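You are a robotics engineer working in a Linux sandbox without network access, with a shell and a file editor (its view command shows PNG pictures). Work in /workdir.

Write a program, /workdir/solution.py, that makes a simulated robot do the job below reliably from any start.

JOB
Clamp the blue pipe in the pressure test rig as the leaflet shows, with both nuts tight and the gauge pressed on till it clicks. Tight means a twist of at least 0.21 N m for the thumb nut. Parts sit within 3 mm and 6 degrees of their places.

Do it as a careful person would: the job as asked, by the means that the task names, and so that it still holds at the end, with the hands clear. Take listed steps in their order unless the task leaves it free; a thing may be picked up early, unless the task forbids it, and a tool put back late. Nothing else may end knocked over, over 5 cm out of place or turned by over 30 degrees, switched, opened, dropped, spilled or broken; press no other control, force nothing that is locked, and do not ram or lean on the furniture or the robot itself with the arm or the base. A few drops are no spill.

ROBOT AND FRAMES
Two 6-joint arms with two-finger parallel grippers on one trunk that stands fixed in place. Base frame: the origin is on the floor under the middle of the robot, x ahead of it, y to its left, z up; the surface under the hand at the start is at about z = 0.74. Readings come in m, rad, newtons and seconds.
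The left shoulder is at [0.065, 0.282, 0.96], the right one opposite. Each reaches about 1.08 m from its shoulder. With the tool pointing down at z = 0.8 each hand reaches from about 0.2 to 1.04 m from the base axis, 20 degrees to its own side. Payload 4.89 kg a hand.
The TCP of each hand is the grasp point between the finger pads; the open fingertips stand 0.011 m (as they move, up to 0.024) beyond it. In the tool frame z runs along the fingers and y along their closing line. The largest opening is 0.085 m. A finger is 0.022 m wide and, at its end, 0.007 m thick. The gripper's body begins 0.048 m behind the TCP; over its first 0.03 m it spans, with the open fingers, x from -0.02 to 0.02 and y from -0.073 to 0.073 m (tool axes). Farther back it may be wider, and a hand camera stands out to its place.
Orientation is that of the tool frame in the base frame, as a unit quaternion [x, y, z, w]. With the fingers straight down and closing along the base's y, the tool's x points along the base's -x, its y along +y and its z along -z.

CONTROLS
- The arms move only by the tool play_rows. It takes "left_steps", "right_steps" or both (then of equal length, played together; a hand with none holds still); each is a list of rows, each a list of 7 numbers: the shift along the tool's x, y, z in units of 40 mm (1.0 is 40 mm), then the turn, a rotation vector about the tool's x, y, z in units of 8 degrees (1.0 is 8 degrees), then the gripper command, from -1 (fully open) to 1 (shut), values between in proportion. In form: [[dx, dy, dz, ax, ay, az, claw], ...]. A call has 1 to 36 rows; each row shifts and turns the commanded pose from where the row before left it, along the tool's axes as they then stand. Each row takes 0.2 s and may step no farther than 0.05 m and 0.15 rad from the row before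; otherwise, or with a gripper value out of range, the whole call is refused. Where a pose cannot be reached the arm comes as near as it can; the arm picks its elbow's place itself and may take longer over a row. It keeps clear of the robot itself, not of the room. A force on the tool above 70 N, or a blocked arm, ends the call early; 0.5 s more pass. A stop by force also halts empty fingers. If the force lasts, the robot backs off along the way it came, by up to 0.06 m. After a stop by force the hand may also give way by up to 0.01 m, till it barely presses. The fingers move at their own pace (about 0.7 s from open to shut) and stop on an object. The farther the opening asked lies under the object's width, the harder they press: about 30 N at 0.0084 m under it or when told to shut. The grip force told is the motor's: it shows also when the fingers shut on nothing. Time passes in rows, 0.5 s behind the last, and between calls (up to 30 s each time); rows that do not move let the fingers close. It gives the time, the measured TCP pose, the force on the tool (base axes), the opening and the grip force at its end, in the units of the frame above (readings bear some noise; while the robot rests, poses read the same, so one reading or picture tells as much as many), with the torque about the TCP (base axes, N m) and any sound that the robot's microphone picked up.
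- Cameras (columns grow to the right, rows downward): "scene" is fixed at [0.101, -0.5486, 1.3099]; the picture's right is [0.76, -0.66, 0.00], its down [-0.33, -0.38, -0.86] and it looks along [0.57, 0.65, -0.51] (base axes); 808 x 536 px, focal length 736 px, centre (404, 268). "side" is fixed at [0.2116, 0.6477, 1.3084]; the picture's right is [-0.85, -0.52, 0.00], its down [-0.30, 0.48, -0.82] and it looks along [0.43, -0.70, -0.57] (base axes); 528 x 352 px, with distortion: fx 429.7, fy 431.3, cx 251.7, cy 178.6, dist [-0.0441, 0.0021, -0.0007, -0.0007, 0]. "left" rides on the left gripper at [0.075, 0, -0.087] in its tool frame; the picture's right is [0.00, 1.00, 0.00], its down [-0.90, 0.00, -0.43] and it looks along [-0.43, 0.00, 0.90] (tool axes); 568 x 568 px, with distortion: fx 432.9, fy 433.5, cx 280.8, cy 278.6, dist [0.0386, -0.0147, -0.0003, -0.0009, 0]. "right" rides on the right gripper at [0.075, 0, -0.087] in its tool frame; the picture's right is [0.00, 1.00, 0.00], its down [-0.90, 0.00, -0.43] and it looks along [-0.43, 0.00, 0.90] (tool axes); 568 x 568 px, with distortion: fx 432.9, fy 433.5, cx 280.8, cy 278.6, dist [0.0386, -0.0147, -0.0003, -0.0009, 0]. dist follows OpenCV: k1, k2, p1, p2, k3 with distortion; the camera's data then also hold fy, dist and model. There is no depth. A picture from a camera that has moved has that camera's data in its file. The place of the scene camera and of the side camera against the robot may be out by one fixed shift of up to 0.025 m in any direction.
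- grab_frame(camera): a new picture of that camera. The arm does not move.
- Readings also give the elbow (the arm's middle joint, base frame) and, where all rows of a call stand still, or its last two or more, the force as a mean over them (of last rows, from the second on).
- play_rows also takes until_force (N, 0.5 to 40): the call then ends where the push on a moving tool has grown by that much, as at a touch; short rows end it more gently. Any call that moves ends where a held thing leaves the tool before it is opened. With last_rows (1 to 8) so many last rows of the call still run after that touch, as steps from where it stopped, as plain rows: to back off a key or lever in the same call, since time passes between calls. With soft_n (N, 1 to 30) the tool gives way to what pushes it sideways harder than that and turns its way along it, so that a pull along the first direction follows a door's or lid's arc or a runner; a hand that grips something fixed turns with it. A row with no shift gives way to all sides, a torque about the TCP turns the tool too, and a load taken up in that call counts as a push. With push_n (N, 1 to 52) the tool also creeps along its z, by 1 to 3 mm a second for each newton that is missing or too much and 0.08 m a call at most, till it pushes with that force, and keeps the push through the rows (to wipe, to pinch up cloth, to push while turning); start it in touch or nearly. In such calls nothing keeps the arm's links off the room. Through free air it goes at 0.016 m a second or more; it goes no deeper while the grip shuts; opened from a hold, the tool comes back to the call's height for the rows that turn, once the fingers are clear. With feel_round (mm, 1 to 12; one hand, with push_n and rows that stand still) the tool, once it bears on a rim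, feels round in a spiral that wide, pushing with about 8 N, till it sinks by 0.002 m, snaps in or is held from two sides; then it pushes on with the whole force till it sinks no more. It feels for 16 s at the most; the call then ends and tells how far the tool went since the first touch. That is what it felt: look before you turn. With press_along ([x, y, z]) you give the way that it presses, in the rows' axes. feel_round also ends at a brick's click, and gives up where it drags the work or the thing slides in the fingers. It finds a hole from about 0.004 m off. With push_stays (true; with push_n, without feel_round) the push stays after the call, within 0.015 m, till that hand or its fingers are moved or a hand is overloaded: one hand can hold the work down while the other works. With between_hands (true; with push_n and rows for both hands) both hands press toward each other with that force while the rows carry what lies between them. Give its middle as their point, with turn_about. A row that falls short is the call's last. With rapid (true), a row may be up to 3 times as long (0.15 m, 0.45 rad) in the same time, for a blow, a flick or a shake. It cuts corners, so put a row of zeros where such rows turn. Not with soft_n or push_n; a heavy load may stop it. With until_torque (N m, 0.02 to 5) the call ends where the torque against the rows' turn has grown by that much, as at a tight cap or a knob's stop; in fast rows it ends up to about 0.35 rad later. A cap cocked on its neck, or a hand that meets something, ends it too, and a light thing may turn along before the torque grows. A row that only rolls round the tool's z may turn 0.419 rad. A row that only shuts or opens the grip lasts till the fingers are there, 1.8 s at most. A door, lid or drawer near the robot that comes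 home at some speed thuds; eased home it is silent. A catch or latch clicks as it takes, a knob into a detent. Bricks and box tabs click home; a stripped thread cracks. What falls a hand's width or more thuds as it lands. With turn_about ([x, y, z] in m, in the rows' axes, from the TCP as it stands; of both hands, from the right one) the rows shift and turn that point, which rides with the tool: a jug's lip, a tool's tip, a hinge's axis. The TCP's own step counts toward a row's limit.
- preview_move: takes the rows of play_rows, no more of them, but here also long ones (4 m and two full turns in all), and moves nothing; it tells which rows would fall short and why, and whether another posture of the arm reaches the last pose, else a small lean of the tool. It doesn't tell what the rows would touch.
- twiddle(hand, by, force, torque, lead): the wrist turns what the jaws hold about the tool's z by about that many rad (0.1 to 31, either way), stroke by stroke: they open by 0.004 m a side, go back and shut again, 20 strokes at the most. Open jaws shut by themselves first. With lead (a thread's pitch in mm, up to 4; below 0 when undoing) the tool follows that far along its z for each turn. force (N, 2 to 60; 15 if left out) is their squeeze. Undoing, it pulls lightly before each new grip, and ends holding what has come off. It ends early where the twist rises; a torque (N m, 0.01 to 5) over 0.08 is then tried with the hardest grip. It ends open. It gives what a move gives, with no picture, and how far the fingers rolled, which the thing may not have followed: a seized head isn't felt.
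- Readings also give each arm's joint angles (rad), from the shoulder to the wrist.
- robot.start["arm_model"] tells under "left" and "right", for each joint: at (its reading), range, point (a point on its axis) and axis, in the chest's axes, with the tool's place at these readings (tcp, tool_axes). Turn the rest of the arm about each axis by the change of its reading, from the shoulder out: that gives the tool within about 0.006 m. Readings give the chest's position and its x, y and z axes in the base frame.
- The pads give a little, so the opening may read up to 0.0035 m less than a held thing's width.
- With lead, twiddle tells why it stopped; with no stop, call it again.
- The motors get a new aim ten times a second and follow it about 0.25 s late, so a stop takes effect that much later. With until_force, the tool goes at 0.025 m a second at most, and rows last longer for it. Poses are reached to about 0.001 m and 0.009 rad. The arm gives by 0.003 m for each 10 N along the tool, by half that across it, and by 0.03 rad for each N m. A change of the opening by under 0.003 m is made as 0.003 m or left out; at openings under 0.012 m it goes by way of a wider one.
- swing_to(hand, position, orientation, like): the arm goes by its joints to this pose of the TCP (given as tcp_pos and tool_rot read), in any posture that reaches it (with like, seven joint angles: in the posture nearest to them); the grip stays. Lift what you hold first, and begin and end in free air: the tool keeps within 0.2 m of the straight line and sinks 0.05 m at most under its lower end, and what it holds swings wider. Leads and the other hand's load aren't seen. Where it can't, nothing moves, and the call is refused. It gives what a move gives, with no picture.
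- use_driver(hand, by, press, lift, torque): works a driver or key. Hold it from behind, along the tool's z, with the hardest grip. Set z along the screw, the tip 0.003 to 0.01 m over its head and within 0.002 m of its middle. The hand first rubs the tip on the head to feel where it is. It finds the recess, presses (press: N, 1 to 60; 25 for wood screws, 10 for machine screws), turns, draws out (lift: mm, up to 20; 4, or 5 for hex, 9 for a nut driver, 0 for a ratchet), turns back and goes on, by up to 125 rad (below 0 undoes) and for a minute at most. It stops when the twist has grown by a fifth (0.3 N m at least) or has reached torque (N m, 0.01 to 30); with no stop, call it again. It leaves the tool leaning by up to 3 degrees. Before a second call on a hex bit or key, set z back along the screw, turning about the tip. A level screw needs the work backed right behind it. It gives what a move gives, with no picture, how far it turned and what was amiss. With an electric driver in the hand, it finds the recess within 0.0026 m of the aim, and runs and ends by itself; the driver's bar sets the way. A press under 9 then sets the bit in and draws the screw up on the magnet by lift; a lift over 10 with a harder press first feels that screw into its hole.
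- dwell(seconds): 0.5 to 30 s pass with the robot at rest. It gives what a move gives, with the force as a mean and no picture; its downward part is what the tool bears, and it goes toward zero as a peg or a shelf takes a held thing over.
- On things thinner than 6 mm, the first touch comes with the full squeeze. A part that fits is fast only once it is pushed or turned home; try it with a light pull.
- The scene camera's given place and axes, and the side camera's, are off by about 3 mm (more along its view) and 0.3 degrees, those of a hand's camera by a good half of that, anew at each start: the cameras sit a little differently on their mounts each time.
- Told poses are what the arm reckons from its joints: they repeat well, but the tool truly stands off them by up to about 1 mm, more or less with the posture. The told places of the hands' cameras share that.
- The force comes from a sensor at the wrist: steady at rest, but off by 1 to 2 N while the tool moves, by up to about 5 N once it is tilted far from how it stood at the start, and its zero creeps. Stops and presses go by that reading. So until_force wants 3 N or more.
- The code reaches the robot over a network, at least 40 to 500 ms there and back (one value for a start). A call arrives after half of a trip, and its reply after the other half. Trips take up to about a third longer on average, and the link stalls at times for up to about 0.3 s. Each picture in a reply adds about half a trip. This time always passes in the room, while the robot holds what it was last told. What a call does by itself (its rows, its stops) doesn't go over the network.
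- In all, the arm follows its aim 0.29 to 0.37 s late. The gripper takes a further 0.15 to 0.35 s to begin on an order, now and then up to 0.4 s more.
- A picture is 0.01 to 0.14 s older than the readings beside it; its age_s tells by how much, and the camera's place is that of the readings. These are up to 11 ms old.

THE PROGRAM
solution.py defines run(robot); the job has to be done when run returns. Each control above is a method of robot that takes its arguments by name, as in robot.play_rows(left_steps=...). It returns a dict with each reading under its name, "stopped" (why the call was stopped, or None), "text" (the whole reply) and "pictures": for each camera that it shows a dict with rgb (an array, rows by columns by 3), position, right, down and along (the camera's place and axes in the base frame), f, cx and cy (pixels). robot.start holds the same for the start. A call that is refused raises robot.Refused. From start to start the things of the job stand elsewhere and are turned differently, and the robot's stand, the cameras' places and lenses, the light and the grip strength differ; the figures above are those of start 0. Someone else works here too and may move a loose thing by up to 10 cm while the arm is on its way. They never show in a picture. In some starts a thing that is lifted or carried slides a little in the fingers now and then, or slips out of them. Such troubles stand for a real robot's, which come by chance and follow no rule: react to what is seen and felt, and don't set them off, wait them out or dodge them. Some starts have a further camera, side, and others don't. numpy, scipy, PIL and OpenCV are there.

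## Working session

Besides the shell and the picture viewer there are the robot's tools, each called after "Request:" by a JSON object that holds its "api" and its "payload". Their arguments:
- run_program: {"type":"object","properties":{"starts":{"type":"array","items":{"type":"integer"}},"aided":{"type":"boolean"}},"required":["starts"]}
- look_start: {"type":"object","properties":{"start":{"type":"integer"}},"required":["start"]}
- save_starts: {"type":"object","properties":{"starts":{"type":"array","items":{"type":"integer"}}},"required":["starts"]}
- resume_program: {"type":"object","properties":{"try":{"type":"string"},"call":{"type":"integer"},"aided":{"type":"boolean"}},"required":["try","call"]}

Start 0 reads:
t: 0.0
left_tcp_pos: [0.6977, 0.3089, 1.0039]
left_tool_rot: [0.0, 1.0, 0.0, 0.0]
left_force: [0.0, 0.0, 0.0]
left_wrist_torque: [0.0, 0.0, 0.0]
left_grip_width: 0.0852
left_finger_force: 0.0
left_joint angles: [-0.037, 0.377, 0.0, 1.477, 1.854, 1.571, -0.037]
left_elbow: [0.2172, 0.4191, 1.355]
right_tcp_pos: [0.6284, -0.2853, 0.9907]
right_tool_rot: [0.001, 1.0, -0.001, 0.0]
right_force: [0.0, 0.0, 0.0]
right_wrist_torque: [0.0, 0.0, 0.0]
right_grip_width: 0.0852
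right_finger_force: 0.0
right_joint angles: [0.002, 0.243, 0.0, 1.691, 1.936, 1.573, 0.003]
right_elbow: [0.1621, -0.4129, 1.372]
chest position: [-0.0001, -0.0001, 0.96]
chest axes: [[1.0, 0.0, 0.0], [0.0, 1.0, 0.0], [0.0, 0.0, 1.0]]
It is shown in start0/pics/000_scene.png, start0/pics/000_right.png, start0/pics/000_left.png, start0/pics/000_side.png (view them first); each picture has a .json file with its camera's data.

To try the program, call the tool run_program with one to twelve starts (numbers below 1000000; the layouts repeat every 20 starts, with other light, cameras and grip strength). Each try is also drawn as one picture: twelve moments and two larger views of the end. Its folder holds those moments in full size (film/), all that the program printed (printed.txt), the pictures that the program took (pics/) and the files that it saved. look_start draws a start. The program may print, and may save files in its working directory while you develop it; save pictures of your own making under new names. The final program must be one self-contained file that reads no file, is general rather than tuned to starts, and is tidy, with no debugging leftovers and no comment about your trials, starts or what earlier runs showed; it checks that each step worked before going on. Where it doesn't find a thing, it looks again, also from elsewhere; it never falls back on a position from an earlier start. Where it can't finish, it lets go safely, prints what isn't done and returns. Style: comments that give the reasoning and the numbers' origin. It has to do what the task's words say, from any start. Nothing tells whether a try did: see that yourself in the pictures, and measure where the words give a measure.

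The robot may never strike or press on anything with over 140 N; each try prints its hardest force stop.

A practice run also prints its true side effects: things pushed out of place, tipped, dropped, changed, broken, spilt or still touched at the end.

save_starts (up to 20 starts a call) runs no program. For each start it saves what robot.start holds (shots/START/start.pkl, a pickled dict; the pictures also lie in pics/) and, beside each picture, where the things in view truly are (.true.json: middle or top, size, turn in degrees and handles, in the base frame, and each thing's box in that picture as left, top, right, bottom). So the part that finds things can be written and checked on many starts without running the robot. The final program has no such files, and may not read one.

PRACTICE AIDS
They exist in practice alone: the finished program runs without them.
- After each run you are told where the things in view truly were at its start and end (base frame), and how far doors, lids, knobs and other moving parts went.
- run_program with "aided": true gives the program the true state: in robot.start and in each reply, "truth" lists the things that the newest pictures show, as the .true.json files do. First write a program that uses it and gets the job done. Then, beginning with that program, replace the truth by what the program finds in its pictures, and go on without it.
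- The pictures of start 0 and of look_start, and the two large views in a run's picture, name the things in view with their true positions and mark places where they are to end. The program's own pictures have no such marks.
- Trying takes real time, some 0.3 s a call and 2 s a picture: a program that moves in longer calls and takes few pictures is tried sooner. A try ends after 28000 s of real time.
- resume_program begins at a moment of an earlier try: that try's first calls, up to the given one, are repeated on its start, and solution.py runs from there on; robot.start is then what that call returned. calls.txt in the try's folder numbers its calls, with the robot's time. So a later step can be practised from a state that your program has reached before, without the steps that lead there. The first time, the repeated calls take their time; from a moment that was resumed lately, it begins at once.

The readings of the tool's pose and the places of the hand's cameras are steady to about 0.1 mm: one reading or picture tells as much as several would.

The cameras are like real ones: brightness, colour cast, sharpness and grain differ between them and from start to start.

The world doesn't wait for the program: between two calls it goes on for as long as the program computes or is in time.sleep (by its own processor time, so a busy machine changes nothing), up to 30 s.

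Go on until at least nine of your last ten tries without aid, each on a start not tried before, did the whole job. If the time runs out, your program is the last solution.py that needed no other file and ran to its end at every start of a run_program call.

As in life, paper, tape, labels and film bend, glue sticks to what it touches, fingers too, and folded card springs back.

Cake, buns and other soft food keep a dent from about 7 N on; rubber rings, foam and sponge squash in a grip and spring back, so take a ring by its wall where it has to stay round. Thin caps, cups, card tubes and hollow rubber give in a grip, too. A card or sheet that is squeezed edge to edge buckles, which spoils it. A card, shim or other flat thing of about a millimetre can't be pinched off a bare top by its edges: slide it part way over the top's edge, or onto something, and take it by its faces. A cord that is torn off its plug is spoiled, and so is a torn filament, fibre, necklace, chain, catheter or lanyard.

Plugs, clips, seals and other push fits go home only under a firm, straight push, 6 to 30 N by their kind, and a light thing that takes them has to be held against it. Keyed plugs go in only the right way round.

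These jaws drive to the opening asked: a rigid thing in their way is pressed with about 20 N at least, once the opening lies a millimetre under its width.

```bash
cd /workdir; ls -laR . | head -60; for f in start0/pics/*.json; do echo $f; cat $f; echo; done; nproc; python3 -V
```

```text
.:
total 16
drwxr-xr-x  4 agent agent 4096 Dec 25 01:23 .
drwxr-xr-x 22 root  root  4096 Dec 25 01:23 ..
drwxr-xr-x  2 agent agent 4096 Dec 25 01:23 pics
drwxr-xr-x  3 agent agent 4096 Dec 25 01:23 start0

./pics:
total 8
drwxr-xr-x 2 agent agent 4096 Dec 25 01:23 .
drwxr-xr-x 4 agent agent 4096 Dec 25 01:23 ..

./start0:
total 12
drwxr-xr-x 3 agent agent 4096 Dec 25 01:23 .
drwxr-xr-x 4 agent agent 4096 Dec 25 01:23 ..
drwxr-xr-x 2 agent agent 4096 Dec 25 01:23 pics

./start0/pics:
total 1824
drwxr-xr-x 2 agent agent   4096 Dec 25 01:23 .
drwxr-xr-x 3 agent agent   4096 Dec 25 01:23 ..
-rw-r--r-- 1 agent agent    272 Jan  1  1970 000_left.json
-rw-r--r-- 1 agent agent 394106 Jan  1  1970 000_left.png
-rw-r--r-- 1 agent agent    278 Jan  1  1970 000_right.json
-rw-r--r-- 1 agent agent 455561 Jan  1  1970 000_right.png
-rw-r--r-- 1 agent agent    198 Jan  1  1970 000_scene.json
-rw-r--r-- 1 agent agent 685142 Jan  1  1970 000_scene.png
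-rw-r--r-- 1 agent agent    277 Jan  1  1970 000_side.json
-rw-r--r-- 1 agent agent 296323 Jan  1  1970 000_side.png
start0/pics/000_left.json
{"position": [0.623, 0.3084, 1.0907], "right": [0.0008, 1.0, -0.0019], "down": [0.9022, 0.0, 0.4314], "along": [0.4314, -0.0021, -0.9022], "f": 432.9, "cx": 280.8, "cy": 278.6, "fy": 433.5, "dist": [0.0386, -0.0147, -0.0003, -0.0009, 0], "model": "radial", "age_s": 0.045}
start0/pics/000_right.json
{"position": [0.5542, -0.2841, 1.0778], "right": [0.0028, 1.0, -0.0037], "down": [0.9022, -0.0009, 0.4314], "along": [0.4314, -0.0045, -0.9022], "f": 432.9, "cx": 280.8, "cy": 278.6, "fy": 433.5, "dist": [0.0386, -0.0147, -0.0003, -0.0009, 0], "model": "radial", "age_s": 0.042}
start0/pics/000_scene.json
{"position": [0.101, -0.5486, 1.3099], "right": [0.7554, -0.6553, 0.0], "down": [-0.3318, -0.3825, -0.8623], "along": [0.5651, 0.6514, -0.5063], "f": 736.3, "cx": 404.0, "cy": 268.0, "age_s": 0.054}
start0/pics/000_side.json
{"position": [0.2116, 0.6477, 1.3084], "right": [-0.852, -0.5236, 0.0], "down": [-0.297, 0.4832, -0.8236], "along": [0.4312, -0.7017, -0.5672], "f": 429.7, "cx": 251.7, "cy": 178.6, "fy": 431.3, "dist": [-0.0441, 0.0021, -0.0007, -0.0007, 0], "model": "radial", "age_s": 0.044}
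2
Python 3.13.15
```

View /workdir/start0/pics/000_scene.png

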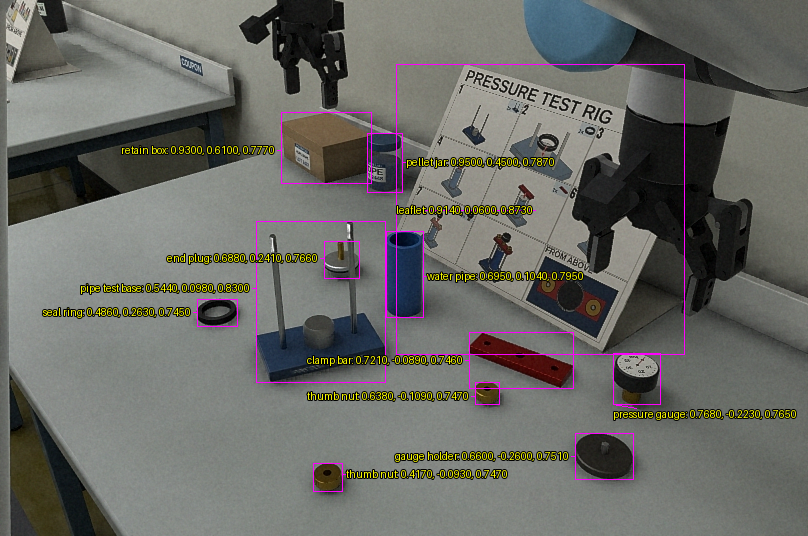

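View /workdir/start0/pics/000_right.png

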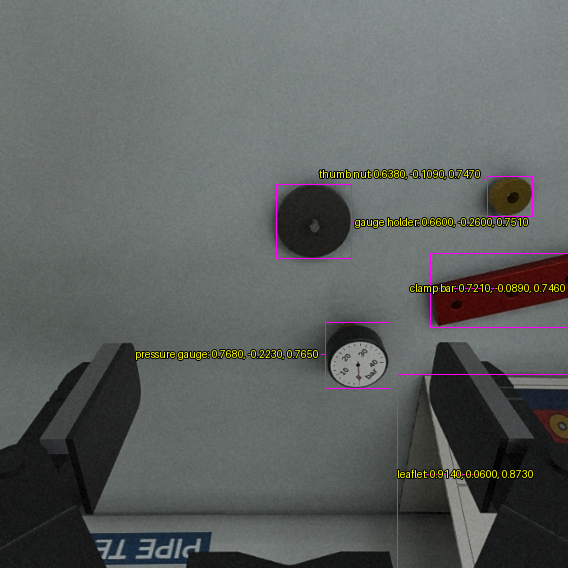

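View /workdir/start0/pics/000_left.png

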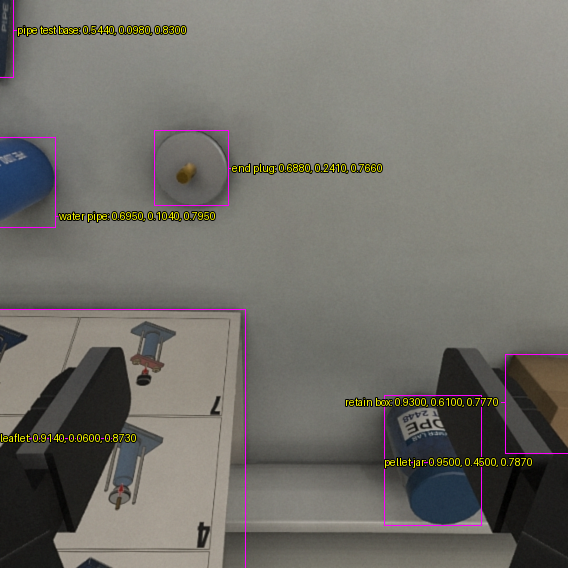

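View /workdir/start0/pics/000_side.png

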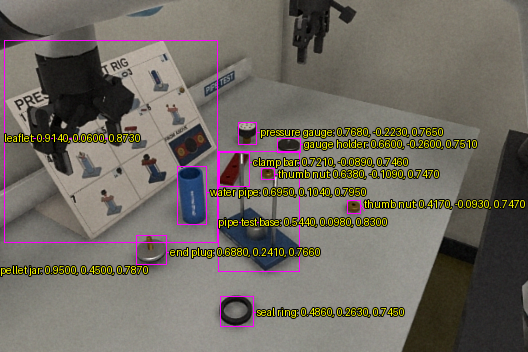

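Request:
{"api": "save_starts", "payload": {"starts": [0,1,2,3,4,5,6,7,8,9,10,11,12,13,14,15,16,17,18,19]}}

```text
shots/0: start.pkl, pics/000_scene.true.json, pics/000_right.true.json, pics/000_left.true.json, pics/000_side.true.json
shots/1: start.pkl, pics/000_scene.true.json, pics/000_right.true.json, pics/000_left.true.json, pics/000_side.true.json
shots/2: start.pkl, pics/000_scene.true.json, pics/000_right.true.json, pics/000_left.true.json, pics/000_side.true.json
shots/3: start.pkl, pics/000_scene.true.json, pics/000_right.true.json, pics/000_left.true.json, pics/000_side.true.json
shots/4: start.pkl, pics/000_scene.true.json, pics/000_right.true.json, pics/000_left.true.json, pics/000_side.true.json
shots/5: start.pkl, pics/000_scene.true.json, pics/000_right.true.json, pics/000_left.true.json, pics/000_side.true.json
shots/6: start.pkl, pics/000_scene.true.json, pics/000_right.true.json, pics/000_left.true.json, pics/000_side.true.json
shots/7: start.pkl, pics/000_scene.true.json, pics/000_right.true.json, pics/000_left.true.json, pics/000_side.true.json
shots/8: start.pkl, pics/000_scene.true.json, pics/000_right.true.json, pics/000_left.true.json, pics/000_side.true.json
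shots/9: start.pkl, pics/000_scene.true.json, pics/000_right.true.json, pics/000_left.true.json, pics/000_side.true.json
shots/10: start.pkl, pics/000_scene.true.json, pics/000_right.true.json, pics/000_left.true.json, pics/000_side.true.json
shots/11: start.pkl, pics/000_scene.true.json, pics/000_right.true.json, pics/000_left.true.json, pics/000_side.true.json
shots/12: start.pkl, pics/000_scene.true.json, pics/000_right.true.json, pics/000_left.true.json, pics/000_side.true.json
shots/13: start.pkl, pics/000_scene.true.json, pics/000_right.true.json, pics/000_left.true.json, pics/000_side.true.json
shots/14: start.pkl, pics/000_scene.true.json, pics/000_right.true.json, pics/000_left.true.json, pics/000_side.true.json
shots/15: start.pkl, pics/000_scene.true.json, pics/000_right.true.json, pics/000_left.true.json, pics/000_side.true.json
shots/16: start.pkl, pics/000_scene.true.json, pics/000_right.true.json, pics/000_left.true.json, pics/000_side.true.json
shots/17: start.pkl, pics/000_scene.true.json, pics/000_right.true.json, pics/000_left.true.json, pics/000_side.true.json
shots/18: start.pkl, pics/000_scene.true.json, pics/000_right.true.json, pics/000_left.true.json, pics/000_side.true.json
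shots/19: start.pkl, pics/000_scene.true.json, pics/000_right.true.json, pics/000_left.true.json, pics/000_side.true.json
```

```bash
cd /workdir; ls shots/0 shots/0/pics; cat shots/0/pics/000_scene.true.json; python3 -c "
import pickle
d=pickle.load(open('shots/0/start.pkl','rb'))
for k,v in d.items():
    if k=='pictures':
        for c,p in v.items(): print(c,{a:(b if a!='rgb' else b.shape) for a,b in p.items()})
    else: print(k,repr(v))
"; pip list 2>/dev/null
```

```text
shots/0:
pics
start.pkl

shots/0/pics:
000_left.json
000_left.png
000_left.true.json
000_right.json
000_right.png
000_right.true.json
000_scene.json
000_scene.png
000_scene.true.json
000_side.json
000_side.png
000_side.true.json
{"time_s": 0.0, "things": [{"name": "pipe test base", "centre": [0.544, 0.098, 0.83], "size": [0.15, 0.084, 0.18], "yaw": 160.0, "tilt": 0, "foot_top_z": [0.74, 0.92], "box": [256, 221, 385, 382]}, {"name": "seal ring", "centre": [0.486, 0.263, 0.745], "size": [0.054, 0.054, 0.01], "yaw": 151.0, "tilt": 0, "foot_top_z": [0.74, 0.75], "box": [197, 299, 237, 326]}, {"name": "water pipe", "centre": [0.695, 0.104, 0.795], "size": [0.05, 0.05, 0.11], "yaw": -138.0, "tilt": 0, "foot_top_z": [0.74, 0.85], "box": [386, 231, 423, 317]}, {"name": "end plug", "centre": [0.688, 0.241, 0.766], "size": [0.054, 0.054, 0.052], "yaw": -34.0, "tilt": 0, "foot_top_z": [0.74, 0.792], "box": [324, 241, 359, 278]}, {"name": "clamp bar", "centre": [0.721, -0.089, 0.746], "size": [0.128, 0.036, 0.012], "yaw": 105.0, "tilt": 0, "foot_top_z": [0.74, 0.752], "box": [469, 332, 573, 388]}, {"name": "thumb nut", "centre": [0.417, -0.093, 0.747], "size": [0.028, 0.028, 0.015], "yaw": 143.0, "tilt": 0, "foot_top_z": [0.74, 0.755], "box": [313, 463, 342, 491]}, {"name": "thumb nut", "centre": [0.638, -0.109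, 0.747], "size": [0.028, 0.028, 0.015], "yaw": 129.0, "tilt": 0, "foot_top_z": [0.74, 0.755], "box": [475, 382, 499, 404]}, {"name": "pressure gauge", "centre": [0.768, -0.223, 0.765], "size": [0.05, 0.05, 0.05], "yaw": 143.0, "tilt": 0, "foot_top_z": [0.74, 0.79], "box": [613, 353, 660, 404]}, {"name": "gauge holder", "centre": [0.66, -0.26, 0.751], "size": [0.06, 0.06, 0.022], "yaw": -90.0, "tilt": 0, "foot_top_z": [0.74, 0.762], "box": [575, 433, 633, 479]}, {"name": "pellet jar", "centre": [0.95, 0.45, 0.787], "size": [0.066, 0.064, 0.095], "yaw": -89.0, "tilt": 0, "foot_top_z": [0.74, 0.835], "box": [367, 133, 402, 192]}, {"name": "leaflet", "centre": [0.914, 0.06, 0.873], "size": [0.42, 0.193, 0.265], "yaw": -91.0, "tilt": 0, "foot_top_z": [0.74, 1.005], "box": [396, 64, 684, 354]}, {"name": "retain box", "centre": [0.93, 0.61, 0.777], "size": [0.17, 0.11, 0.075], "yaw": -96.0, "tilt": 0, "foot_top_z": [0.74, 0.815], "box": [281, 112, 371, 183]}]}stopped None
text 't: 0.0\nleft_tcp_pos: [0.6977, 0.3089, 1.0039]\nleft_tool_rot: [0.0, 1.0, 0.0, 0.0]\nleft_force: [0.0, 0.0, 0.0]\nleft_wrist_torque: [0.0, 0.0, 0.0]\nleft_grip_width: 0.0852\nleft_finger_force: 0.0\nleft_joint angles: [-0.037, 0.377, 0.0, 1.477, 1.854, 1.571, -0.037]\nleft_elbow: [0.2172, 0.4191, 1.355]\nright_tcp_pos: [0.6284, -0.2853, 0.9907]\nright_tool_rot: [0.001, 1.0, -0.001, 0.0]\nright_force: [0.0, 0.0, 0.0]\nright_wrist_torque: [0.0, 0.0, 0.0]\nright_grip_width: 0.0852\nright_finger_force: 0.0\nright_joint angles: [0.002, 0.243, 0.0, 1.691, 1.936, 1.573, 0.003]\nright_elbow: [0.1621, -0.4129, 1.372]\nchest position: [-0.0001, -0.0001, 0.96]\nchest axes: [[1.0, 0.0, 0.0], [0.0, 1.0, 0.0], [0.0, 0.0, 1.0]]'
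t 0.0
left_tcp_pos [0.6977, 0.3089, 1.0039]
left_tool_rot [0.0, 1.0, 0.0, 0.0]
left_force [0.0, 0.0, 0.0]
left_wrist_torque [0.0, 0.0, 0.0]
left_grip_width 0.0852
left_finger_force 0.0
left_joint angles [-0.037, 0.377, 0.0, 1.477, 1.854, 1.571, -0.037]
left_elbow [0.2172, 0.4191, 1.355]
right_tcp_pos [0.6284, -0.2853, 0.9907]
right_tool_rot [0.001, 1.0, -0.001, 0.0]
right_force [0.0, 0.0, 0.0]
right_wrist_torque [0.0, 0.0, 0.0]
right_grip_width 0.0852
right_finger_force 0.0
right_joint angles [0.002, 0.243, 0.0, 1.691, 1.936, 1.573, 0.003]
right_elbow [0.1621, -0.4129, 1.372]
chest position [-0.0001, -0.0001, 0.96]
chest axes [[1.0, 0.0, 0.0], [0.0, 1.0, 0.0], [0.0, 0.0, 1.0]]
scene {'position': array([ 0.101 , -0.5486,  1.3099]), 'right': array([ 0.7554, -0.6553,  0.    ]), 'down': array([-0.3318, -0.3825, -0.8623]), 'along': array([ 0.5651,  0.6514, -0.5063]), 'f': 736.3, 'cx': 404.0, 'cy': 268.0, 'age_s': 0.054, 'rgb': (536, 808, 3)}
right {'position': array([ 0.5542, -0.2841,  1.0778]), 'right': array([ 0.0028,  1.    , -0.0037]), 'down': array([ 9.022e-01, -9.000e-04,  4.314e-01]), 'along': array([ 0.4314, -0.0045, -0.9022]), 'f': 432.9, 'cx': 280.8, 'cy': 278.6, 'fy': 433.5, 'dist': array([ 0.0386, -0.0147, -0.0003, -0.0009,  0.    ]), 'model': 'radial', 'age_s': 0.042, 'rgb': (568, 568, 3)}
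left {'position': array([0.623 , 0.3084, 1.0907]), 'right': array([ 8.0e-04,  1.0e+00, -1.9e-03]), 'down': array([0.9022, 0.    , 0.4314]), 'along': array([ 0.4314, -0.0021, -0.9022]), 'f': 432.9, 'cx': 280.8, 'cy': 278.6, 'fy': 433.5, 'dist': array([ 0.0386, -0.0147, -0.0003, -0.0009,  0.    ]), 'model': 'radial', 'age_s': 0.045, 'rgb': (568, 568, 3)}
side {'position': array([0.2116, 0.6477, 1.3084]), 'right': array([-0.852 , -0.5236,  0.    ]), 'down': array([-0.297 ,  0.4832, -0.8236]), 'along': array([ 0.4312, -0.7017, -0.5672]), 'f': 429.7, 'cx': 251.7, 'cy': 178.6, 'fy': 431.3, 'dist': array([-0.0441,  0.0021, -0.0007, -0.0007,  0.    ]), 'model': 'radial', 'age_s': 0.044, 'rgb': (352, 528, 3)}
arm_model {'left': {'at': [-0.03648, 0.37751, 0.0, 1.47585, 1.85354, 1.57045, -0.03648], 'range': [[-2.96706, 2.96706], [-1.65806, 1.95477], [0.0, 0.0], [0.03491, 2.86234], [-1.15192, 4.76475], [-2.96706, 2.96706], [-3.05433, 3.05433]], 'point': [[0.06, 0.42, 0.0], [0.065, 0.2821, 0.0], [0.065, 0.2821, 0.0], [0.2168, 0.4187, 0.3951], [0.593, 0.4325, 0.2858], [0.5977, 0.3055, 0.2858], [0.6976, 0.3092, 0.1858]], 'axis': [[0.0, 0.0, -1.0], [-0.0365, 0.9993, 0.0], [0.0, 0.0, 0.0], [-0.0365, 0.9993, 0.0], [0.0365, -0.9993, 0.0], [0.9993, 0.0365, 0.0003], [-0.0003, 0.0003, 1.0]], 'slides': [False, False, False, False, False, False, False], 'tcp': [0.6977, 0.3091, 0.0438], 'tool_axes': [[-1.0, 0.0, -0.0003], [0.0, 1.0, -0.0003], [0.0003, -0.0003, -1.0]]}, 'right': {'at': [0.00175, 0.24347, 0.0, 1.69192, 1.93557, 1.57272, 0.00384], 'range': [[-2.96706, 2.96706], [-1.65806, 1.95477], [0.0, 0.0], [0.03491, 2.86234], [-1.15192, 4.76475], [-2.96706, 2.96706], [-3.05433, 3.05433]], 'point': [[0.06, -0.42, 0.0], [0.0598, -0.282, 0.0], [0.0598, -0.282, 0.0], [0.1624, -0.4128, 0.4125], [0.5287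, -0.4122, 0.2727], [0.5285, -0.2852, 0.2727], [0.6285, -0.2852, 0.1728]], 'axis': [[0.0, 0.0, 1.0], [-0.0018, 1.0, 0.0], [0.0, 0.0, 0.0], [-0.0018, 1.0, 0.0], [0.0018, -1.0, 0.0], [-1.0, -0.0018, -0.0003], [0.0003, -0.0018, -1.0]], 'slides': [False, False, False, False, False, False, False], 'tcp': [0.6285, -0.2854, 0.0307], 'tool_axes': [[-1.0, 0.002, -0.0003], [0.002, 1.0, -0.0018], [0.0003, -0.0018, -1.0]]}}
```

```bash
cd /workdir; mkdir -p tmp; python3 -c "
import json,glob,pickle
from PIL import Image
for s in range(20):
    d=pickle.load(open(f'shots/{s}/start.pkl','rb'))
    T={}
    th=[]
    for f in sorted(glob.glob(f'shots/{s}/pics/*.true.json')):
        for t in json.load(open(f))['things']:
            key=(t['name'],tuple(t['centre']))
            if key not in T: T[key]=t
    print('==',s,d['left_tcp_pos'],d['right_tcp_pos'],d['chest position'],list(d['pictures']), d['pictures']['scene']['position'])
    for k,t in T.items(): print('   ',t['name'],t['centre'],t['size'],t['yaw'],t['tilt'],t['foot_top_z'], {a:b for a,b in t.items() if a not in ('name','centre','size','yaw','tilt','foot_top_z','box')} or '')
for g in range(5):
    W=Image.new('RGB',(1616,1072))
    for i in range(4):
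        im=Image.open(f'shots/{g*4+i}/pics/000_scene.png'); W.paste(im,((i%2)*808,(i//2)*536))
    W.save(f'tmp/scenes{g}.png')
"
```

```text
== 0 [0.6977, 0.3089, 1.0039] [0.6284, -0.2853, 0.9907] [-0.0001, -0.0001, 0.96] ['scene', 'right', 'left', 'side'] [ 0.101  -0.5486  1.3099]
    pipe test base [0.544, 0.098, 0.83] [0.15, 0.084, 0.18] 160.0 0 [0.74, 0.92] 
    seal ring [0.486, 0.263, 0.745] [0.054, 0.054, 0.01] 151.0 0 [0.74, 0.75] 
    water pipe [0.695, 0.104, 0.795] [0.05, 0.05, 0.11] -138.0 0 [0.74, 0.85] 
    end plug [0.688, 0.241, 0.766] [0.054, 0.054, 0.052] -34.0 0 [0.74, 0.792] 
    clamp bar [0.721, -0.089, 0.746] [0.128, 0.036, 0.012] 105.0 0 [0.74, 0.752] 
    thumb nut [0.417, -0.093, 0.747] [0.028, 0.028, 0.015] 143.0 0 [0.74, 0.755] 
    thumb nut [0.638, -0.109, 0.747] [0.028, 0.028, 0.015] 129.0 0 [0.74, 0.755] 
    pressure gauge [0.768, -0.223, 0.765] [0.05, 0.05, 0.05] 143.0 0 [0.74, 0.79] 
    gauge holder [0.66, -0.26, 0.751] [0.06, 0.06, 0.022] -90.0 0 [0.74, 0.762] 
    pellet jar [0.95, 0.45, 0.787] [0.066, 0.064, 0.095] -89.0 0 [0.74, 0.835] 
    leaflet [0.914, 0.06, 0.873] [0.42, 0.193, 0.265] -91.0 0 [0.74, 1.005] 
    retain box [0.93, 0.61, 0.777] [0.17, 0.11, 0.075] -96.0 0 [0.74, 0.815] 
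== 1 [0.5886, 0.1728, 1.0869] [0.5595, -0.2745, 1.0139] [0.0, -0.0, 0.96] ['scene', 'right', 'left', 'side'] [0.4485 0.5801 1.4102]
    pipe test base [0.667, 0.104, 0.83] [0.15, 0.084, 0.18] -163.0 0 [0.74, 0.92] 
    seal ring [0.918, 0.224, 0.745] [0.054, 0.054, 0.01] -131.0 0 [0.74, 0.75] 
    water pipe [0.646, -0.111, 0.795] [0.05, 0.05, 0.11] -4.0 0 [0.74, 0.85] 
    end plug [0.856, 0.027, 0.766] [0.054, 0.054, 0.052] 98.0 0 [0.74, 0.792] 
    clamp bar [0.767, -0.101, 0.746] [0.128, 0.036, 0.012] 103.0 0 [0.74, 0.752] 
    thumb nut [0.839, -0.155, 0.747] [0.028, 0.028, 0.015] 160.0 0 [0.74, 0.755] 
    thumb nut [0.909, -0.07, 0.747] [0.028, 0.028, 0.015] -72.0 0 [0.74, 0.755] 
    pressure gauge [0.718, -0.236, 0.765] [0.05, 0.05, 0.05] -157.0 0 [0.74, 0.79] 
    gauge holder [0.86, -0.36, 0.751] [0.06, 0.06, 0.022] -90.0 0 [0.74, 0.762] 
== 2 [0.5895, 0.1488, 1.0667] [0.6432, -0.3394, 1.0335] [-0.0, 0.0, 0.9601] ['scene', 'right', 'left', 'side'] [0.2727 0.7433 1.4246]
    pipe test base [0.356, -0.051, 0.83] [0.15, 0.084, 0.18] -111.0 0 [0.74, 0.92] 
    seal ring [0.459, 0.386, 0.745] [0.054, 0.054, 0.01] -108.0 0 [0.74, 0.75] 
    water pipe [0.525, 0.291, 0.795] [0.05, 0.05, 0.11] 38.0 0 [0.74, 0.85] 
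    end plug [0.585, 0.094, 0.766] [0.054, 0.054, 0.052] -134.0 0 [0.74, 0.792] 
    clamp bar [0.695, -0.11, 0.746] [0.128, 0.036, 0.012] 110.0 0 [0.74, 0.752] 
    thumb nut [0.586, 0.166, 0.747] [0.028, 0.028, 0.015] -105.0 0 [0.74, 0.755] 
    thumb nut [0.589, -0.279, 0.747] [0.028, 0.028, 0.015] 28.0 0 [0.74, 0.755] 
    pressure gauge [0.555, -0.028, 0.765] [0.05, 0.05, 0.05] 82.0 0 [0.74, 0.79] 
    gauge holder [0.61, -0.21, 0.751] [0.06, 0.06, 0.022] -90.0 0 [0.74, 0.762] 
    leaflet [0.835, 0.197, 0.873] [0.42, 0.193, 0.265] -85.0 0 [0.74, 1.005] 
== 3 [0.5322, 0.1758, 1.0778] [0.5396, -0.3619, 1.0619] [0.0001, 0.0001, 0.9599] ['scene', 'right', 'left', 'side'] [ 0.0567 -0.3419  1.6261]
    pipe test base [0.627, -0.067, 0.83] [0.15, 0.084, 0.18] -155.0 0 [0.74, 0.92] 
    seal ring [0.714, 0.205, 0.745] [0.054, 0.054, 0.01] -12.0 0 [0.74, 0.75] 
    water pipe [0.514, 0.137, 0.795] [0.05, 0.05, 0.11] 59.0 0 [0.74, 0.85] 
    end plug [0.712, 0.356, 0.766] [0.054, 0.054, 0.052] 28.0 0 [0.74, 0.792] 
    clamp bar [0.419, -0.077, 0.746] [0.128, 0.036, 0.012] 56.0 0 [0.74, 0.752] 
    thumb nut [0.731, -0.268, 0.747] [0.028, 0.028, 0.015] -147.0 0 [0.74, 0.755] 
    thumb nut [0.617, -0.375, 0.747] [0.028, 0.028, 0.015] 110.0 0 [0.74, 0.755] 
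    pressure gauge [0.637, -0.189, 0.765] [0.05, 0.05, 0.05] 1.0 0 [0.74, 0.79] 
    gauge holder [0.66, -0.31, 0.751] [0.06, 0.06, 0.022] -90.0 0 [0.74, 0.762] 
    leaflet [0.876, 0.051, 0.873] [0.42, 0.193, 0.265] -94.0 0 [0.74, 1.005] 
== 4 [0.5299, 0.1836, 1.0863] [0.5337, -0.3459, 1.0338] [-0.0, -0.0003, 0.9599] ['scene', 'right', 'left', 'side'] [0.6802 0.6832 1.5102]
    pipe test base [0.631, 0.023, 0.83] [0.15, 0.084, 0.18] 103.0 0 [0.74, 0.92] 
    seal ring [0.661, 0.34, 0.745] [0.054, 0.054, 0.01] -122.0 0 [0.74, 0.75] 
    water pipe [0.605, 0.226, 0.795] [0.05, 0.05, 0.11] 76.0 0 [0.74, 0.85] 
    end plug [0.427, 0.235, 0.766] [0.054, 0.054, 0.052] -83.0 0 [0.74, 0.792] 
    clamp bar [0.52, -0.321, 0.746] [0.128, 0.036, 0.012] 139.0 0 [0.74, 0.752] 
    thumb nut [0.545, -0.097, 0.747] [0.028, 0.028, 0.015] 66.0 0 [0.74, 0.755] 
    thumb nut [0.764, -0.408, 0.747] [0.028, 0.028, 0.015] -67.0 0 [0.74, 0.755] 
    pressure gauge [0.668, -0.179, 0.765] [0.05, 0.05, 0.05] -18.0 0 [0.74, 0.79] 
    gauge holder [0.66, -0.31, 0.751] [0.06, 0.06, 0.022] -90.0 0 [0.74, 0.762] 
== 5 [0.5308, 0.2728, 1.0392] [0.5525, -0.0928, 1.075] [0.0, 0.0001, 0.96] ['scene', 'right', 'left', 'side'] [0.1133 0.9573 1.6716]
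    pipe test base [0.488, 0.1, 0.83] [0.15, 0.084, 0.18] -76.0 0 [0.74, 0.92] 
    seal ring [0.456, 0.297, 0.745] [0.054, 0.054, 0.01] 6.0 0 [0.74, 0.75] 
    water pipe [0.657, 0.257, 0.795] [0.05, 0.05, 0.11] 153.0 0 [0.74, 0.85] 
    end plug [0.712, 0.415, 0.766] [0.054, 0.054, 0.052] -78.0 0 [0.74, 0.792] 
    clamp bar [0.467, -0.033, 0.746] [0.128, 0.036, 0.012] -10.0 0 [0.74, 0.752] 
    thumb nut [0.594, 0.0, 0.747] [0.028, 0.028, 0.015] 60.0 0 [0.74, 0.755] 
    thumb nut [0.674, 0.016, 0.747] [0.028, 0.028, 0.015] -171.0 0 [0.74, 0.755] 
    pressure gauge [0.498, -0.187, 0.765] [0.05, 0.05, 0.05] 145.0 0 [0.74, 0.79] 
    gauge holder [0.61, -0.26, 0.751] [0.06, 0.06, 0.022] -90.0 0 [0.74, 0.762] 
    leaflet [0.841, 0.054, 0.873] [0.42, 0.193, 0.265] -94.0 0 [0.74, 1.005] 
== 6 [0.56, -0.006, 1.06] [0.5849, -0.5335, 0.9955] [0.0002, 0.0001, 0.96] ['scene', 'right', 'left', 'side'] [ 0.0834 -0.7202  1.3479]
    pipe test base [0.492, -0.36, 0.83] [0.15, 0.084, 0.18] 104.0 0 [0.74, 0.92] 
    seal ring [0.609, 0.182, 0.745] [0.054, 0.054, 0.01] 48.0 0 [0.74, 0.75] 
    water pipe [0.585, 0.075, 0.795] [0.05, 0.05, 0.11] -95.0 0 [0.74, 0.85] 
    end plug [0.712, 0.098, 0.766] [0.054, 0.054, 0.052] 87.0 0 [0.74, 0.792] 
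    clamp bar [0.689, -0.195, 0.746] [0.128, 0.036, 0.012] -91.0 0 [0.74, 0.752] 
    thumb nut [0.741, -0.093, 0.747] [0.028, 0.028, 0.015] 172.0 0 [0.74, 0.755] 
    thumb nut [0.772, -0.159, 0.747] [0.028, 0.028, 0.015] -93.0 0 [0.74, 0.755] 
    pressure gauge [0.571, -0.18, 0.765] [0.05, 0.05, 0.05] -111.0 0 [0.74, 0.79] 
    gauge holder [0.71, -0.36, 0.751] [0.06, 0.06, 0.022] -90.0 0 [0.74, 0.762] 
    leaflet [0.947, -0.052, 0.873] [0.42, 0.193, 0.265] -88.0 0 [0.74, 1.005] 
== 7 [0.6131, 0.2895, 1.0484] [0.5436, -0.1362, 1.0985] [-0.0001, -0.0, 0.9601] ['scene', 'right', 'left', 'side'] [-0.0432  0.9516  1.504 ]
    pipe test base [0.401, 0.049, 0.83] [0.15, 0.084, 0.18] -164.0 0 [0.74, 0.92] 
    seal ring [0.524, 0.269, 0.745] [0.054, 0.054, 0.01] -50.0 0 [0.74, 0.75] 
    water pipe [0.614, 0.201, 0.795] [0.05, 0.05, 0.11] -74.0 0 [0.74, 0.85] 
    end plug [0.569, 0.018, 0.766] [0.054, 0.054, 0.052] 112.0 0 [0.74, 0.792] 
    clamp bar [0.549, -0.134, 0.746] [0.128, 0.036, 0.012] -63.0 0 [0.74, 0.752] 
    thumb nut [0.523, 0.168, 0.747] [0.028, 0.028, 0.015] 16.0 0 [0.74, 0.755] 
    thumb nut [0.6, 0.126, 0.747] [0.028, 0.028, 0.015] 62.0 0 [0.74, 0.755] 
    pressure gauge [0.354, -0.071, 0.765] [0.05, 0.05, 0.05] 124.0 0 [0.74, 0.79] 
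    gauge holder [0.61, -0.26, 0.751] [0.06, 0.06, 0.022] -90.0 0 [0.74, 0.762] 
    pellet jar [0.9, 0.45, 0.787] [0.066, 0.064, 0.095] -89.0 0 [0.74, 0.835] 
    leaflet [0.849, -0.013, 0.873] [0.42, 0.193, 0.265] -87.0 0 [0.74, 1.005] 
== 8 [0.5322, 0.176, 1.0709] [0.5699, -0.2261, 1.0426] [0.0, -0.0002, 0.96] ['scene', 'right', 'left', 'side'] [0.1542 1.002  1.5086]
    pipe test base [0.683, 0.124, 0.83] [0.15, 0.084, 0.18] -99.0 0 [0.74, 0.92] 
    seal ring [0.634, 0.259, 0.745] [0.054, 0.054, 0.01] -152.0 0 [0.74, 0.75] 
    water pipe [0.443, -0.009, 0.795] [0.05, 0.05, 0.11] -99.0 0 [0.74, 0.85] 
    end plug [0.575, 0.116, 0.766] [0.054, 0.054, 0.052] -82.0 0 [0.74, 0.792] 
    clamp bar [0.542, -0.017, 0.746] [0.128, 0.036, 0.012] 102.0 0 [0.74, 0.752] 
    thumb nut [0.436, -0.091, 0.747] [0.028, 0.028, 0.015] 53.0 0 [0.74, 0.755] 
    thumb nut [0.607, -0.168, 0.747] [0.028, 0.028, 0.015] -120.0 0 [0.74, 0.755] 
    pressure gauge [0.743, -0.193, 0.765] [0.05, 0.05, 0.05] -144.0 0 [0.74, 0.79] 
    gauge holder [0.66, -0.26, 0.751] [0.06, 0.06, 0.022] -90.0 0 [0.74, 0.762] 
    leaflet [0.9, 0.101, 0.873] [0.42, 0.193, 0.265] -88.0 0 [0.74, 1.005] 
== 9 [0.5544, 0.0821, 1.0126] [0.5557, -0.3685, 1.0723] [-0.0, -0.0, 0.9601] ['scene', 'right', 'left', 'side'] [ 0.1907 -0.8224  1.3947]
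    pipe test base [0.461, -0.138, 0.83] [0.15, 0.084, 0.18] 125.0 0 [0.74, 0.92] 
    seal ring [0.522, 0.07, 0.745] [0.054, 0.054, 0.01] -95.0 0 [0.74, 0.75] 
    water pipe [0.662, 0.2, 0.795] [0.05, 0.05, 0.11] -121.0 0 [0.74, 0.85] 
    end plug [0.609, -0.057, 0.766] [0.054, 0.054, 0.052] -23.0 0 [0.74, 0.792] 
    clamp bar [0.595, -0.239, 0.746] [0.128, 0.036, 0.012] -82.0 0 [0.74, 0.752] 
    thumb nut [0.44, -0.379, 0.747] [0.028, 0.028, 0.015] -179.0 0 [0.74, 0.755] 
    thumb nut [0.58, -0.126, 0.747] [0.028, 0.028, 0.015] 179.0 0 [0.74, 0.755] 
    pressure gauge [0.71, -0.45, 0.765] [0.05, 0.05, 0.05] 63.0 0 [0.74, 0.79] 
    gauge holder [0.61, -0.41, 0.751] [0.06, 0.06, 0.022] -90.0 0 [0.74, 0.762] 
    leaflet [0.834, -0.123, 0.873] [0.42, 0.193, 0.265] -82.0 0 [0.74, 1.005] 
== 10 [0.6539, 0.181, 1.0219] [0.526, -0.3336, 1.0106] [-0.0001, 0.0, 0.9598] ['scene', 'right', 'left', 'side'] [0.3391 0.9079 1.6957]
    pipe test base [0.512, 0.074, 0.83] [0.15, 0.084, 0.18] 163.0 0 [0.74, 0.92] 
    seal ring [0.461, 0.183, 0.745] [0.054, 0.054, 0.01] 82.0 0 [0.74, 0.75] 
    water pipe [0.311, 0.071, 0.795] [0.05, 0.05, 0.11] 36.0 0 [0.74, 0.85] 
    end plug [0.597, 0.323, 0.766] [0.054, 0.054, 0.052] 36.0 0 [0.74, 0.793] 
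    clamp bar [0.572, -0.113, 0.746] [0.128, 0.036, 0.012] -125.0 0 [0.74, 0.752] 
    thumb nut [0.463, -0.226, 0.747] [0.028, 0.028, 0.015] 79.0 0 [0.74, 0.755] 
    thumb nut [0.471, -0.368, 0.747] [0.028, 0.028, 0.015] 121.0 0 [0.74, 0.755] 
    pressure gauge [0.421, -0.074, 0.765] [0.05, 0.05, 0.05] -121.0 0 [0.74, 0.79] 
    gauge holder [0.61, -0.31, 0.751] [0.06, 0.06, 0.022] -90.0 0 [0.74, 0.762] 
    leaflet [0.843, 0.029, 0.873] [0.42, 0.193, 0.265] -88.0 0 [0.74, 1.005] 
    pellet jar [0.9, 0.4, 0.787] [0.066, 0.064, 0.095] -89.0 0 [0.74, 0.835] 
== 11 [0.5355, 0.166, 1.0831] [0.7134, -0.2859, 0.9926] [0.0001, 0.0001, 0.9599] ['scene', 'right', 'left', 'side'] [0.8083 0.3874 1.5743]
    pipe test base [0.465, -0.028, 0.83] [0.15, 0.084, 0.18] 55.0 0 [0.74, 0.92] 
    seal ring [0.652, -0.073, 0.745] [0.054, 0.054, 0.01] -136.0 0 [0.74, 0.75] 
    water pipe [0.742, 0.256, 0.795] [0.05, 0.05, 0.11] -110.0 0 [0.74, 0.85] 
    end plug [0.563, 0.126, 0.766] [0.054, 0.054, 0.052] 42.0 0 [0.74, 0.793] 
    clamp bar [0.397, -0.212, 0.746] [0.128, 0.036, 0.012] 105.0 0 [0.74, 0.752] 
    thumb nut [0.494, -0.254, 0.747] [0.028, 0.028, 0.015] -40.0 0 [0.74, 0.755] 
    thumb nut [0.727, -0.018, 0.747] [0.028, 0.028, 0.015] 25.0 0 [0.74, 0.755] 
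    pressure gauge [0.609, -0.243, 0.765] [0.05, 0.05, 0.05] 113.0 0 [0.74, 0.79] 
    gauge holder [0.66, -0.36, 0.751] [0.06, 0.06, 0.022] -90.0 0 [0.74, 0.762] 
    leaflet [0.896, -0.006, 0.873] [0.42, 0.193, 0.265] -89.0 0 [0.74, 1.005] 
== 12 [0.5873, 0.2197, 1.0924] [0.6352, -0.4417, 1.0485] [0.0001, -0.0001, 0.9599] ['scene', 'right', 'left', 'side'] [0.8159 0.3392 1.6193]
    pipe test base [0.658, -0.011, 0.83] [0.15, 0.084, 0.18] -82.0 0 [0.74, 0.92] 
    seal ring [0.533, 0.02, 0.745] [0.054, 0.054, 0.01] -139.0 0 [0.74, 0.75] 
    water pipe [0.709, 0.126, 0.795] [0.05, 0.05, 0.11] -17.0 0 [0.74, 0.85] 
    end plug [0.761, -0.06, 0.766] [0.054, 0.054, 0.052] 5.0 0 [0.74, 0.792] 
    clamp bar [0.534, -0.267, 0.746] [0.128, 0.036, 0.012] 143.0 0 [0.74, 0.752] 
    thumb nut [0.827, -0.385, 0.747] [0.028, 0.028, 0.015] -102.0 0 [0.74, 0.755] 
    thumb nut [0.727, -0.283, 0.747] [0.028, 0.028, 0.015] -90.0 0 [0.74, 0.755] 
    pressure gauge [0.646, -0.183, 0.765] [0.05, 0.05, 0.05] -111.0 0 [0.74, 0.79] 
    gauge holder [0.71, -0.36, 0.751] [0.06, 0.06, 0.022] -90.0 0 [0.74, 0.762] 
== 13 [0.5288, 0.1856, 0.9973] [0.6346, -0.2963, 1.0174] [-0.0001, -0.0001, 0.9601] ['scene', 'right', 'left', 'side'] [ 0.0735 -0.6125  1.3704]
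    pipe test base [0.64, 0.149, 0.83] [0.15, 0.084, 0.18] 5.0 0 [0.74, 0.92] 
    seal ring [0.498, 0.026, 0.745] [0.054, 0.054, 0.01] -53.0 0 [0.74, 0.75] 
    water pipe [0.477, 0.147, 0.795] [0.05, 0.05, 0.11] 35.0 0 [0.74, 0.85] 
    end plug [0.412, 0.246, 0.766] [0.054, 0.054, 0.052] 76.0 0 [0.74, 0.792] 
    clamp bar [0.445, -0.285, 0.746] [0.128, 0.036, 0.012] -136.0 0 [0.74, 0.752] 
    thumb nut [0.578, -0.061, 0.747] [0.028, 0.028, 0.015] -46.0 0 [0.74, 0.755] 
    thumb nut [0.736, -0.311, 0.747] [0.028, 0.028, 0.015] 93.0 0 [0.74, 0.755] 
    pressure gauge [0.724, -0.088, 0.765] [0.05, 0.05, 0.05] -112.0 0 [0.74, 0.79] 
    gauge holder [0.66, -0.31, 0.751] [0.06, 0.06, 0.022] -90.0 0 [0.74, 0.762] 
    leaflet [0.898, -0.078, 0.873] [0.42, 0.193, 0.265] -94.0 0 [0.74, 1.005] 
== 14 [0.5732, 0.4081, 1.0312] [0.5547, -0.0795, 1.0694] [-0.0001, 0.0, 0.96] ['scene', 'right', 'left', 'side'] [-0.0594  0.6953  1.372 ]
    pipe test base [0.614, 0.176, 0.83] [0.15, 0.084, 0.18] 102.0 0 [0.74, 0.92] 
    seal ring [0.417, 0.319, 0.745] [0.054, 0.054, 0.01] -94.0 0 [0.74, 0.75] 
    water pipe [0.489, 0.193, 0.795] [0.05, 0.05, 0.11] -85.0 0 [0.74, 0.85] 
    end plug [0.63, 0.365, 0.766] [0.054, 0.054, 0.052] 93.0 0 [0.74, 0.792] 
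    clamp bar [0.748, -0.148, 0.746] [0.128, 0.036, 0.012] -158.0 0 [0.74, 0.752] 
    thumb nut [0.411, 0.219, 0.747] [0.028, 0.028, 0.015] -67.0 0 [0.74, 0.755] 
    thumb nut [0.382, 0.144, 0.747] [0.028, 0.028, 0.015] -175.0 0 [0.74, 0.755] 
    pressure gauge [0.506, 0.051, 0.765] [0.05, 0.05, 0.05] 28.0 0 [0.74, 0.79] 
    gauge holder [0.61, -0.11, 0.751] [0.06, 0.06, 0.022] -90.0 0 [0.74, 0.762] 
    leaflet [0.817, 0.181, 0.873] [0.42, 0.193, 0.265] -80.0 0 [0.74, 1.005] 
== 15 [0.5426, 0.1404, 1.0708] [0.5217, -0.3491, 1.0285] [-0.0001, 0.0, 0.9601] ['scene', 'right', 'left', 'side'] [0.0891 0.2267 1.5368]
    pipe test base [0.466, -0.12, 0.83] [0.15, 0.084, 0.18] 155.0 0 [0.74, 0.92] 
    seal ring [0.7, 0.151, 0.745] [0.054, 0.054, 0.01] 117.0 0 [0.74, 0.75] 
    water pipe [0.602, 0.093, 0.795] [0.05, 0.05, 0.11] 7.0 0 [0.74, 0.85] 
    end plug [0.642, -0.034, 0.766] [0.054, 0.054, 0.052] 166.0 0 [0.74, 0.792] 
    clamp bar [0.514, -0.297, 0.746] [0.128, 0.036, 0.012] 45.0 0 [0.74, 0.752] 
    thumb nut [0.751, -0.307, 0.747] [0.028, 0.028, 0.015] -52.0 0 [0.74, 0.755] 
    thumb nut [0.682, -0.178, 0.747] [0.028, 0.028, 0.015] -90.0 0 [0.74, 0.755] 
    pressure gauge [0.489, -0.439, 0.765] [0.05, 0.05, 0.05] 112.0 0 [0.74, 0.79] 
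    gauge holder [0.66, -0.36, 0.751] [0.06, 0.06, 0.022] -90.0 0 [0.74, 0.762] 
== 16 [0.521, 0.2071, 1.0958] [0.5638, -0.2721, 1.0755] [0.0002, 0.0001, 0.9599] ['scene', 'right', 'left', 'side'] [ 0.2038 -0.6588  1.3737]
    pipe test base [0.638, -0.052, 0.83] [0.15, 0.084, 0.18] -105.0 0 [0.74, 0.92] 
    seal ring [0.571, 0.12, 0.745] [0.054, 0.054, 0.01] -144.0 0 [0.74, 0.75] 
    water pipe [0.762, -0.013, 0.795] [0.05, 0.05, 0.11] -142.0 0 [0.74, 0.85] 
    end plug [0.672, 0.107, 0.766] [0.054, 0.054, 0.052] 106.0 0 [0.74, 0.792] 
    clamp bar [0.738, -0.234, 0.746] [0.128, 0.036, 0.012] 84.0 0 [0.74, 0.752] 
    thumb nut [0.41, -0.121, 0.747] [0.028, 0.028, 0.015] 115.0 0 [0.74, 0.755] 
    thumb nut [0.515, 0.019, 0.747] [0.028, 0.028, 0.015] -18.0 0 [0.74, 0.755] 
    pressure gauge [0.601, -0.35, 0.765] [0.05, 0.05, 0.05] 50.0 0 [0.74, 0.79] 
    gauge holder [0.71, -0.36, 0.751] [0.06, 0.06, 0.022] -90.0 0 [0.74, 0.762] 
== 17 [0.6278, 0.1948, 1.0294] [0.5506, -0.2796, 1.0153] [0.0001, 0.0001, 0.9599] ['scene', 'right', 'left', 'side'] [ 0.9121 -0.5893  1.4145]
    pipe test base [0.664, -0.031, 0.83] [0.15, 0.084, 0.18] 168.0 0 [0.74, 0.92] 
    seal ring [0.665, 0.197, 0.745] [0.054, 0.054, 0.01] 29.0 0 [0.74, 0.75] 
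    water pipe [0.723, 0.091, 0.795] [0.05, 0.05, 0.11] 87.0 0 [0.74, 0.85] 
    end plug [0.561, 0.13, 0.766] [0.054, 0.054, 0.052] 34.0 0 [0.74, 0.792] 
    clamp bar [0.544, -0.325, 0.746] [0.128, 0.036, 0.012] 7.0 0 [0.74, 0.752] 
    thumb nut [0.538, -0.146, 0.747] [0.028, 0.028, 0.015] 149.0 0 [0.74, 0.755] 
    thumb nut [0.59, -0.155, 0.747] [0.028, 0.028, 0.015] 82.0 0 [0.74, 0.755] 
    pressure gauge [0.4, -0.12, 0.765] [0.05, 0.05, 0.05] -114.0 0 [0.74, 0.79] 
    gauge holder [0.66, -0.36, 0.751] [0.06, 0.06, 0.022] -90.0 0 [0.74, 0.762] 
    leaflet [0.89, -0.115, 0.873] [0.42, 0.193, 0.265] -87.0 0 [0.74, 1.005] 
    pellet jar [0.95, 0.35, 0.787] [0.066, 0.064, 0.095] -89.0 0 [0.74, 0.835] 
== 18 [0.5585, 0.4032, 1.0654] [0.5569, -0.061, 1.091] [0.0, -0.0, 0.9601] ['scene', 'right', 'left', 'side'] [ 0.3811 -0.5061  1.3031]
    pipe test base [0.687, 0.243, 0.83] [0.15, 0.084, 0.18] -7.0 0 [0.74, 0.92] 
    seal ring [0.453, 0.215, 0.745] [0.054, 0.054, 0.01] 172.0 0 [0.74, 0.75] 
    water pipe [0.641, 0.428, 0.795] [0.05, 0.05, 0.11] -42.0 0 [0.74, 0.85] 
    end plug [0.554, 0.228, 0.766] [0.054, 0.054, 0.052] -61.0 0 [0.74, 0.792] 
    clamp bar [0.598, 0.033, 0.746] [0.128, 0.036, 0.012] -130.0 0 [0.74, 0.752] 
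    thumb nut [0.46, 0.08, 0.747] [0.028, 0.028, 0.015] -142.0 0 [0.74, 0.755] 
    thumb nut [0.7, -0.024, 0.747] [0.028, 0.028, 0.015] 123.0 0 [0.74, 0.755] 
    pressure gauge [0.683, -0.105, 0.765] [0.05, 0.05, 0.05] 41.0 0 [0.74, 0.79] 
    gauge holder [0.66, -0.21, 0.751] [0.06, 0.06, 0.022] -90.0 0 [0.74, 0.762] 
    leaflet [0.886, 0.066, 0.873] [0.42, 0.193, 0.265] -89.0 0 [0.74, 1.005] 
== 19 [0.675, 0.4329, 1.0568] [0.5459, -0.127, 1.0091] [0.0002, -0.0, 0.96] ['scene', 'right', 'left', 'side'] [0.1496 0.6287 1.3505]
    pipe test base [0.651, 0.092, 0.83] [0.15, 0.084, 0.18] 16.0 0 [0.74, 0.92] 
    seal ring [0.5, 0.05, 0.745] [0.054, 0.054, 0.01] -179.0 0 [0.74, 0.75] 
    water pipe [0.732, 0.216, 0.795] [0.05, 0.05, 0.11] 120.0 0 [0.74, 0.85] 
    end plug [0.636, 0.264, 0.766] [0.054, 0.054, 0.052] -68.0 0 [0.74, 0.792] 
    clamp bar [0.564, -0.118, 0.746] [0.128, 0.036, 0.012] -64.0 0 [0.74, 0.752] 
    thumb nut [0.721, -0.223, 0.747] [0.028, 0.028, 0.015] -59.0 0 [0.74, 0.755] 
    thumb nut [0.668, -0.006, 0.747] [0.028, 0.028, 0.015] -96.0 0 [0.74, 0.755] 
    pressure gauge [0.577, -0.31, 0.765] [0.05, 0.05, 0.05] 30.0 0 [0.74, 0.79] 
    gauge holder [0.71, -0.31, 0.751] [0.06, 0.06, 0.022] -90.0 0 [0.74, 0.762] 
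    pellet jar [1.0, 0.4, 0.787] [0.066, 0.064, 0.095] -89.0 0 [0.74, 0.835] 
    retain box [0.98, 0.56, 0.777] [0.17, 0.11, 0.075] -96.0 0 [0.74, 0.815] 
```

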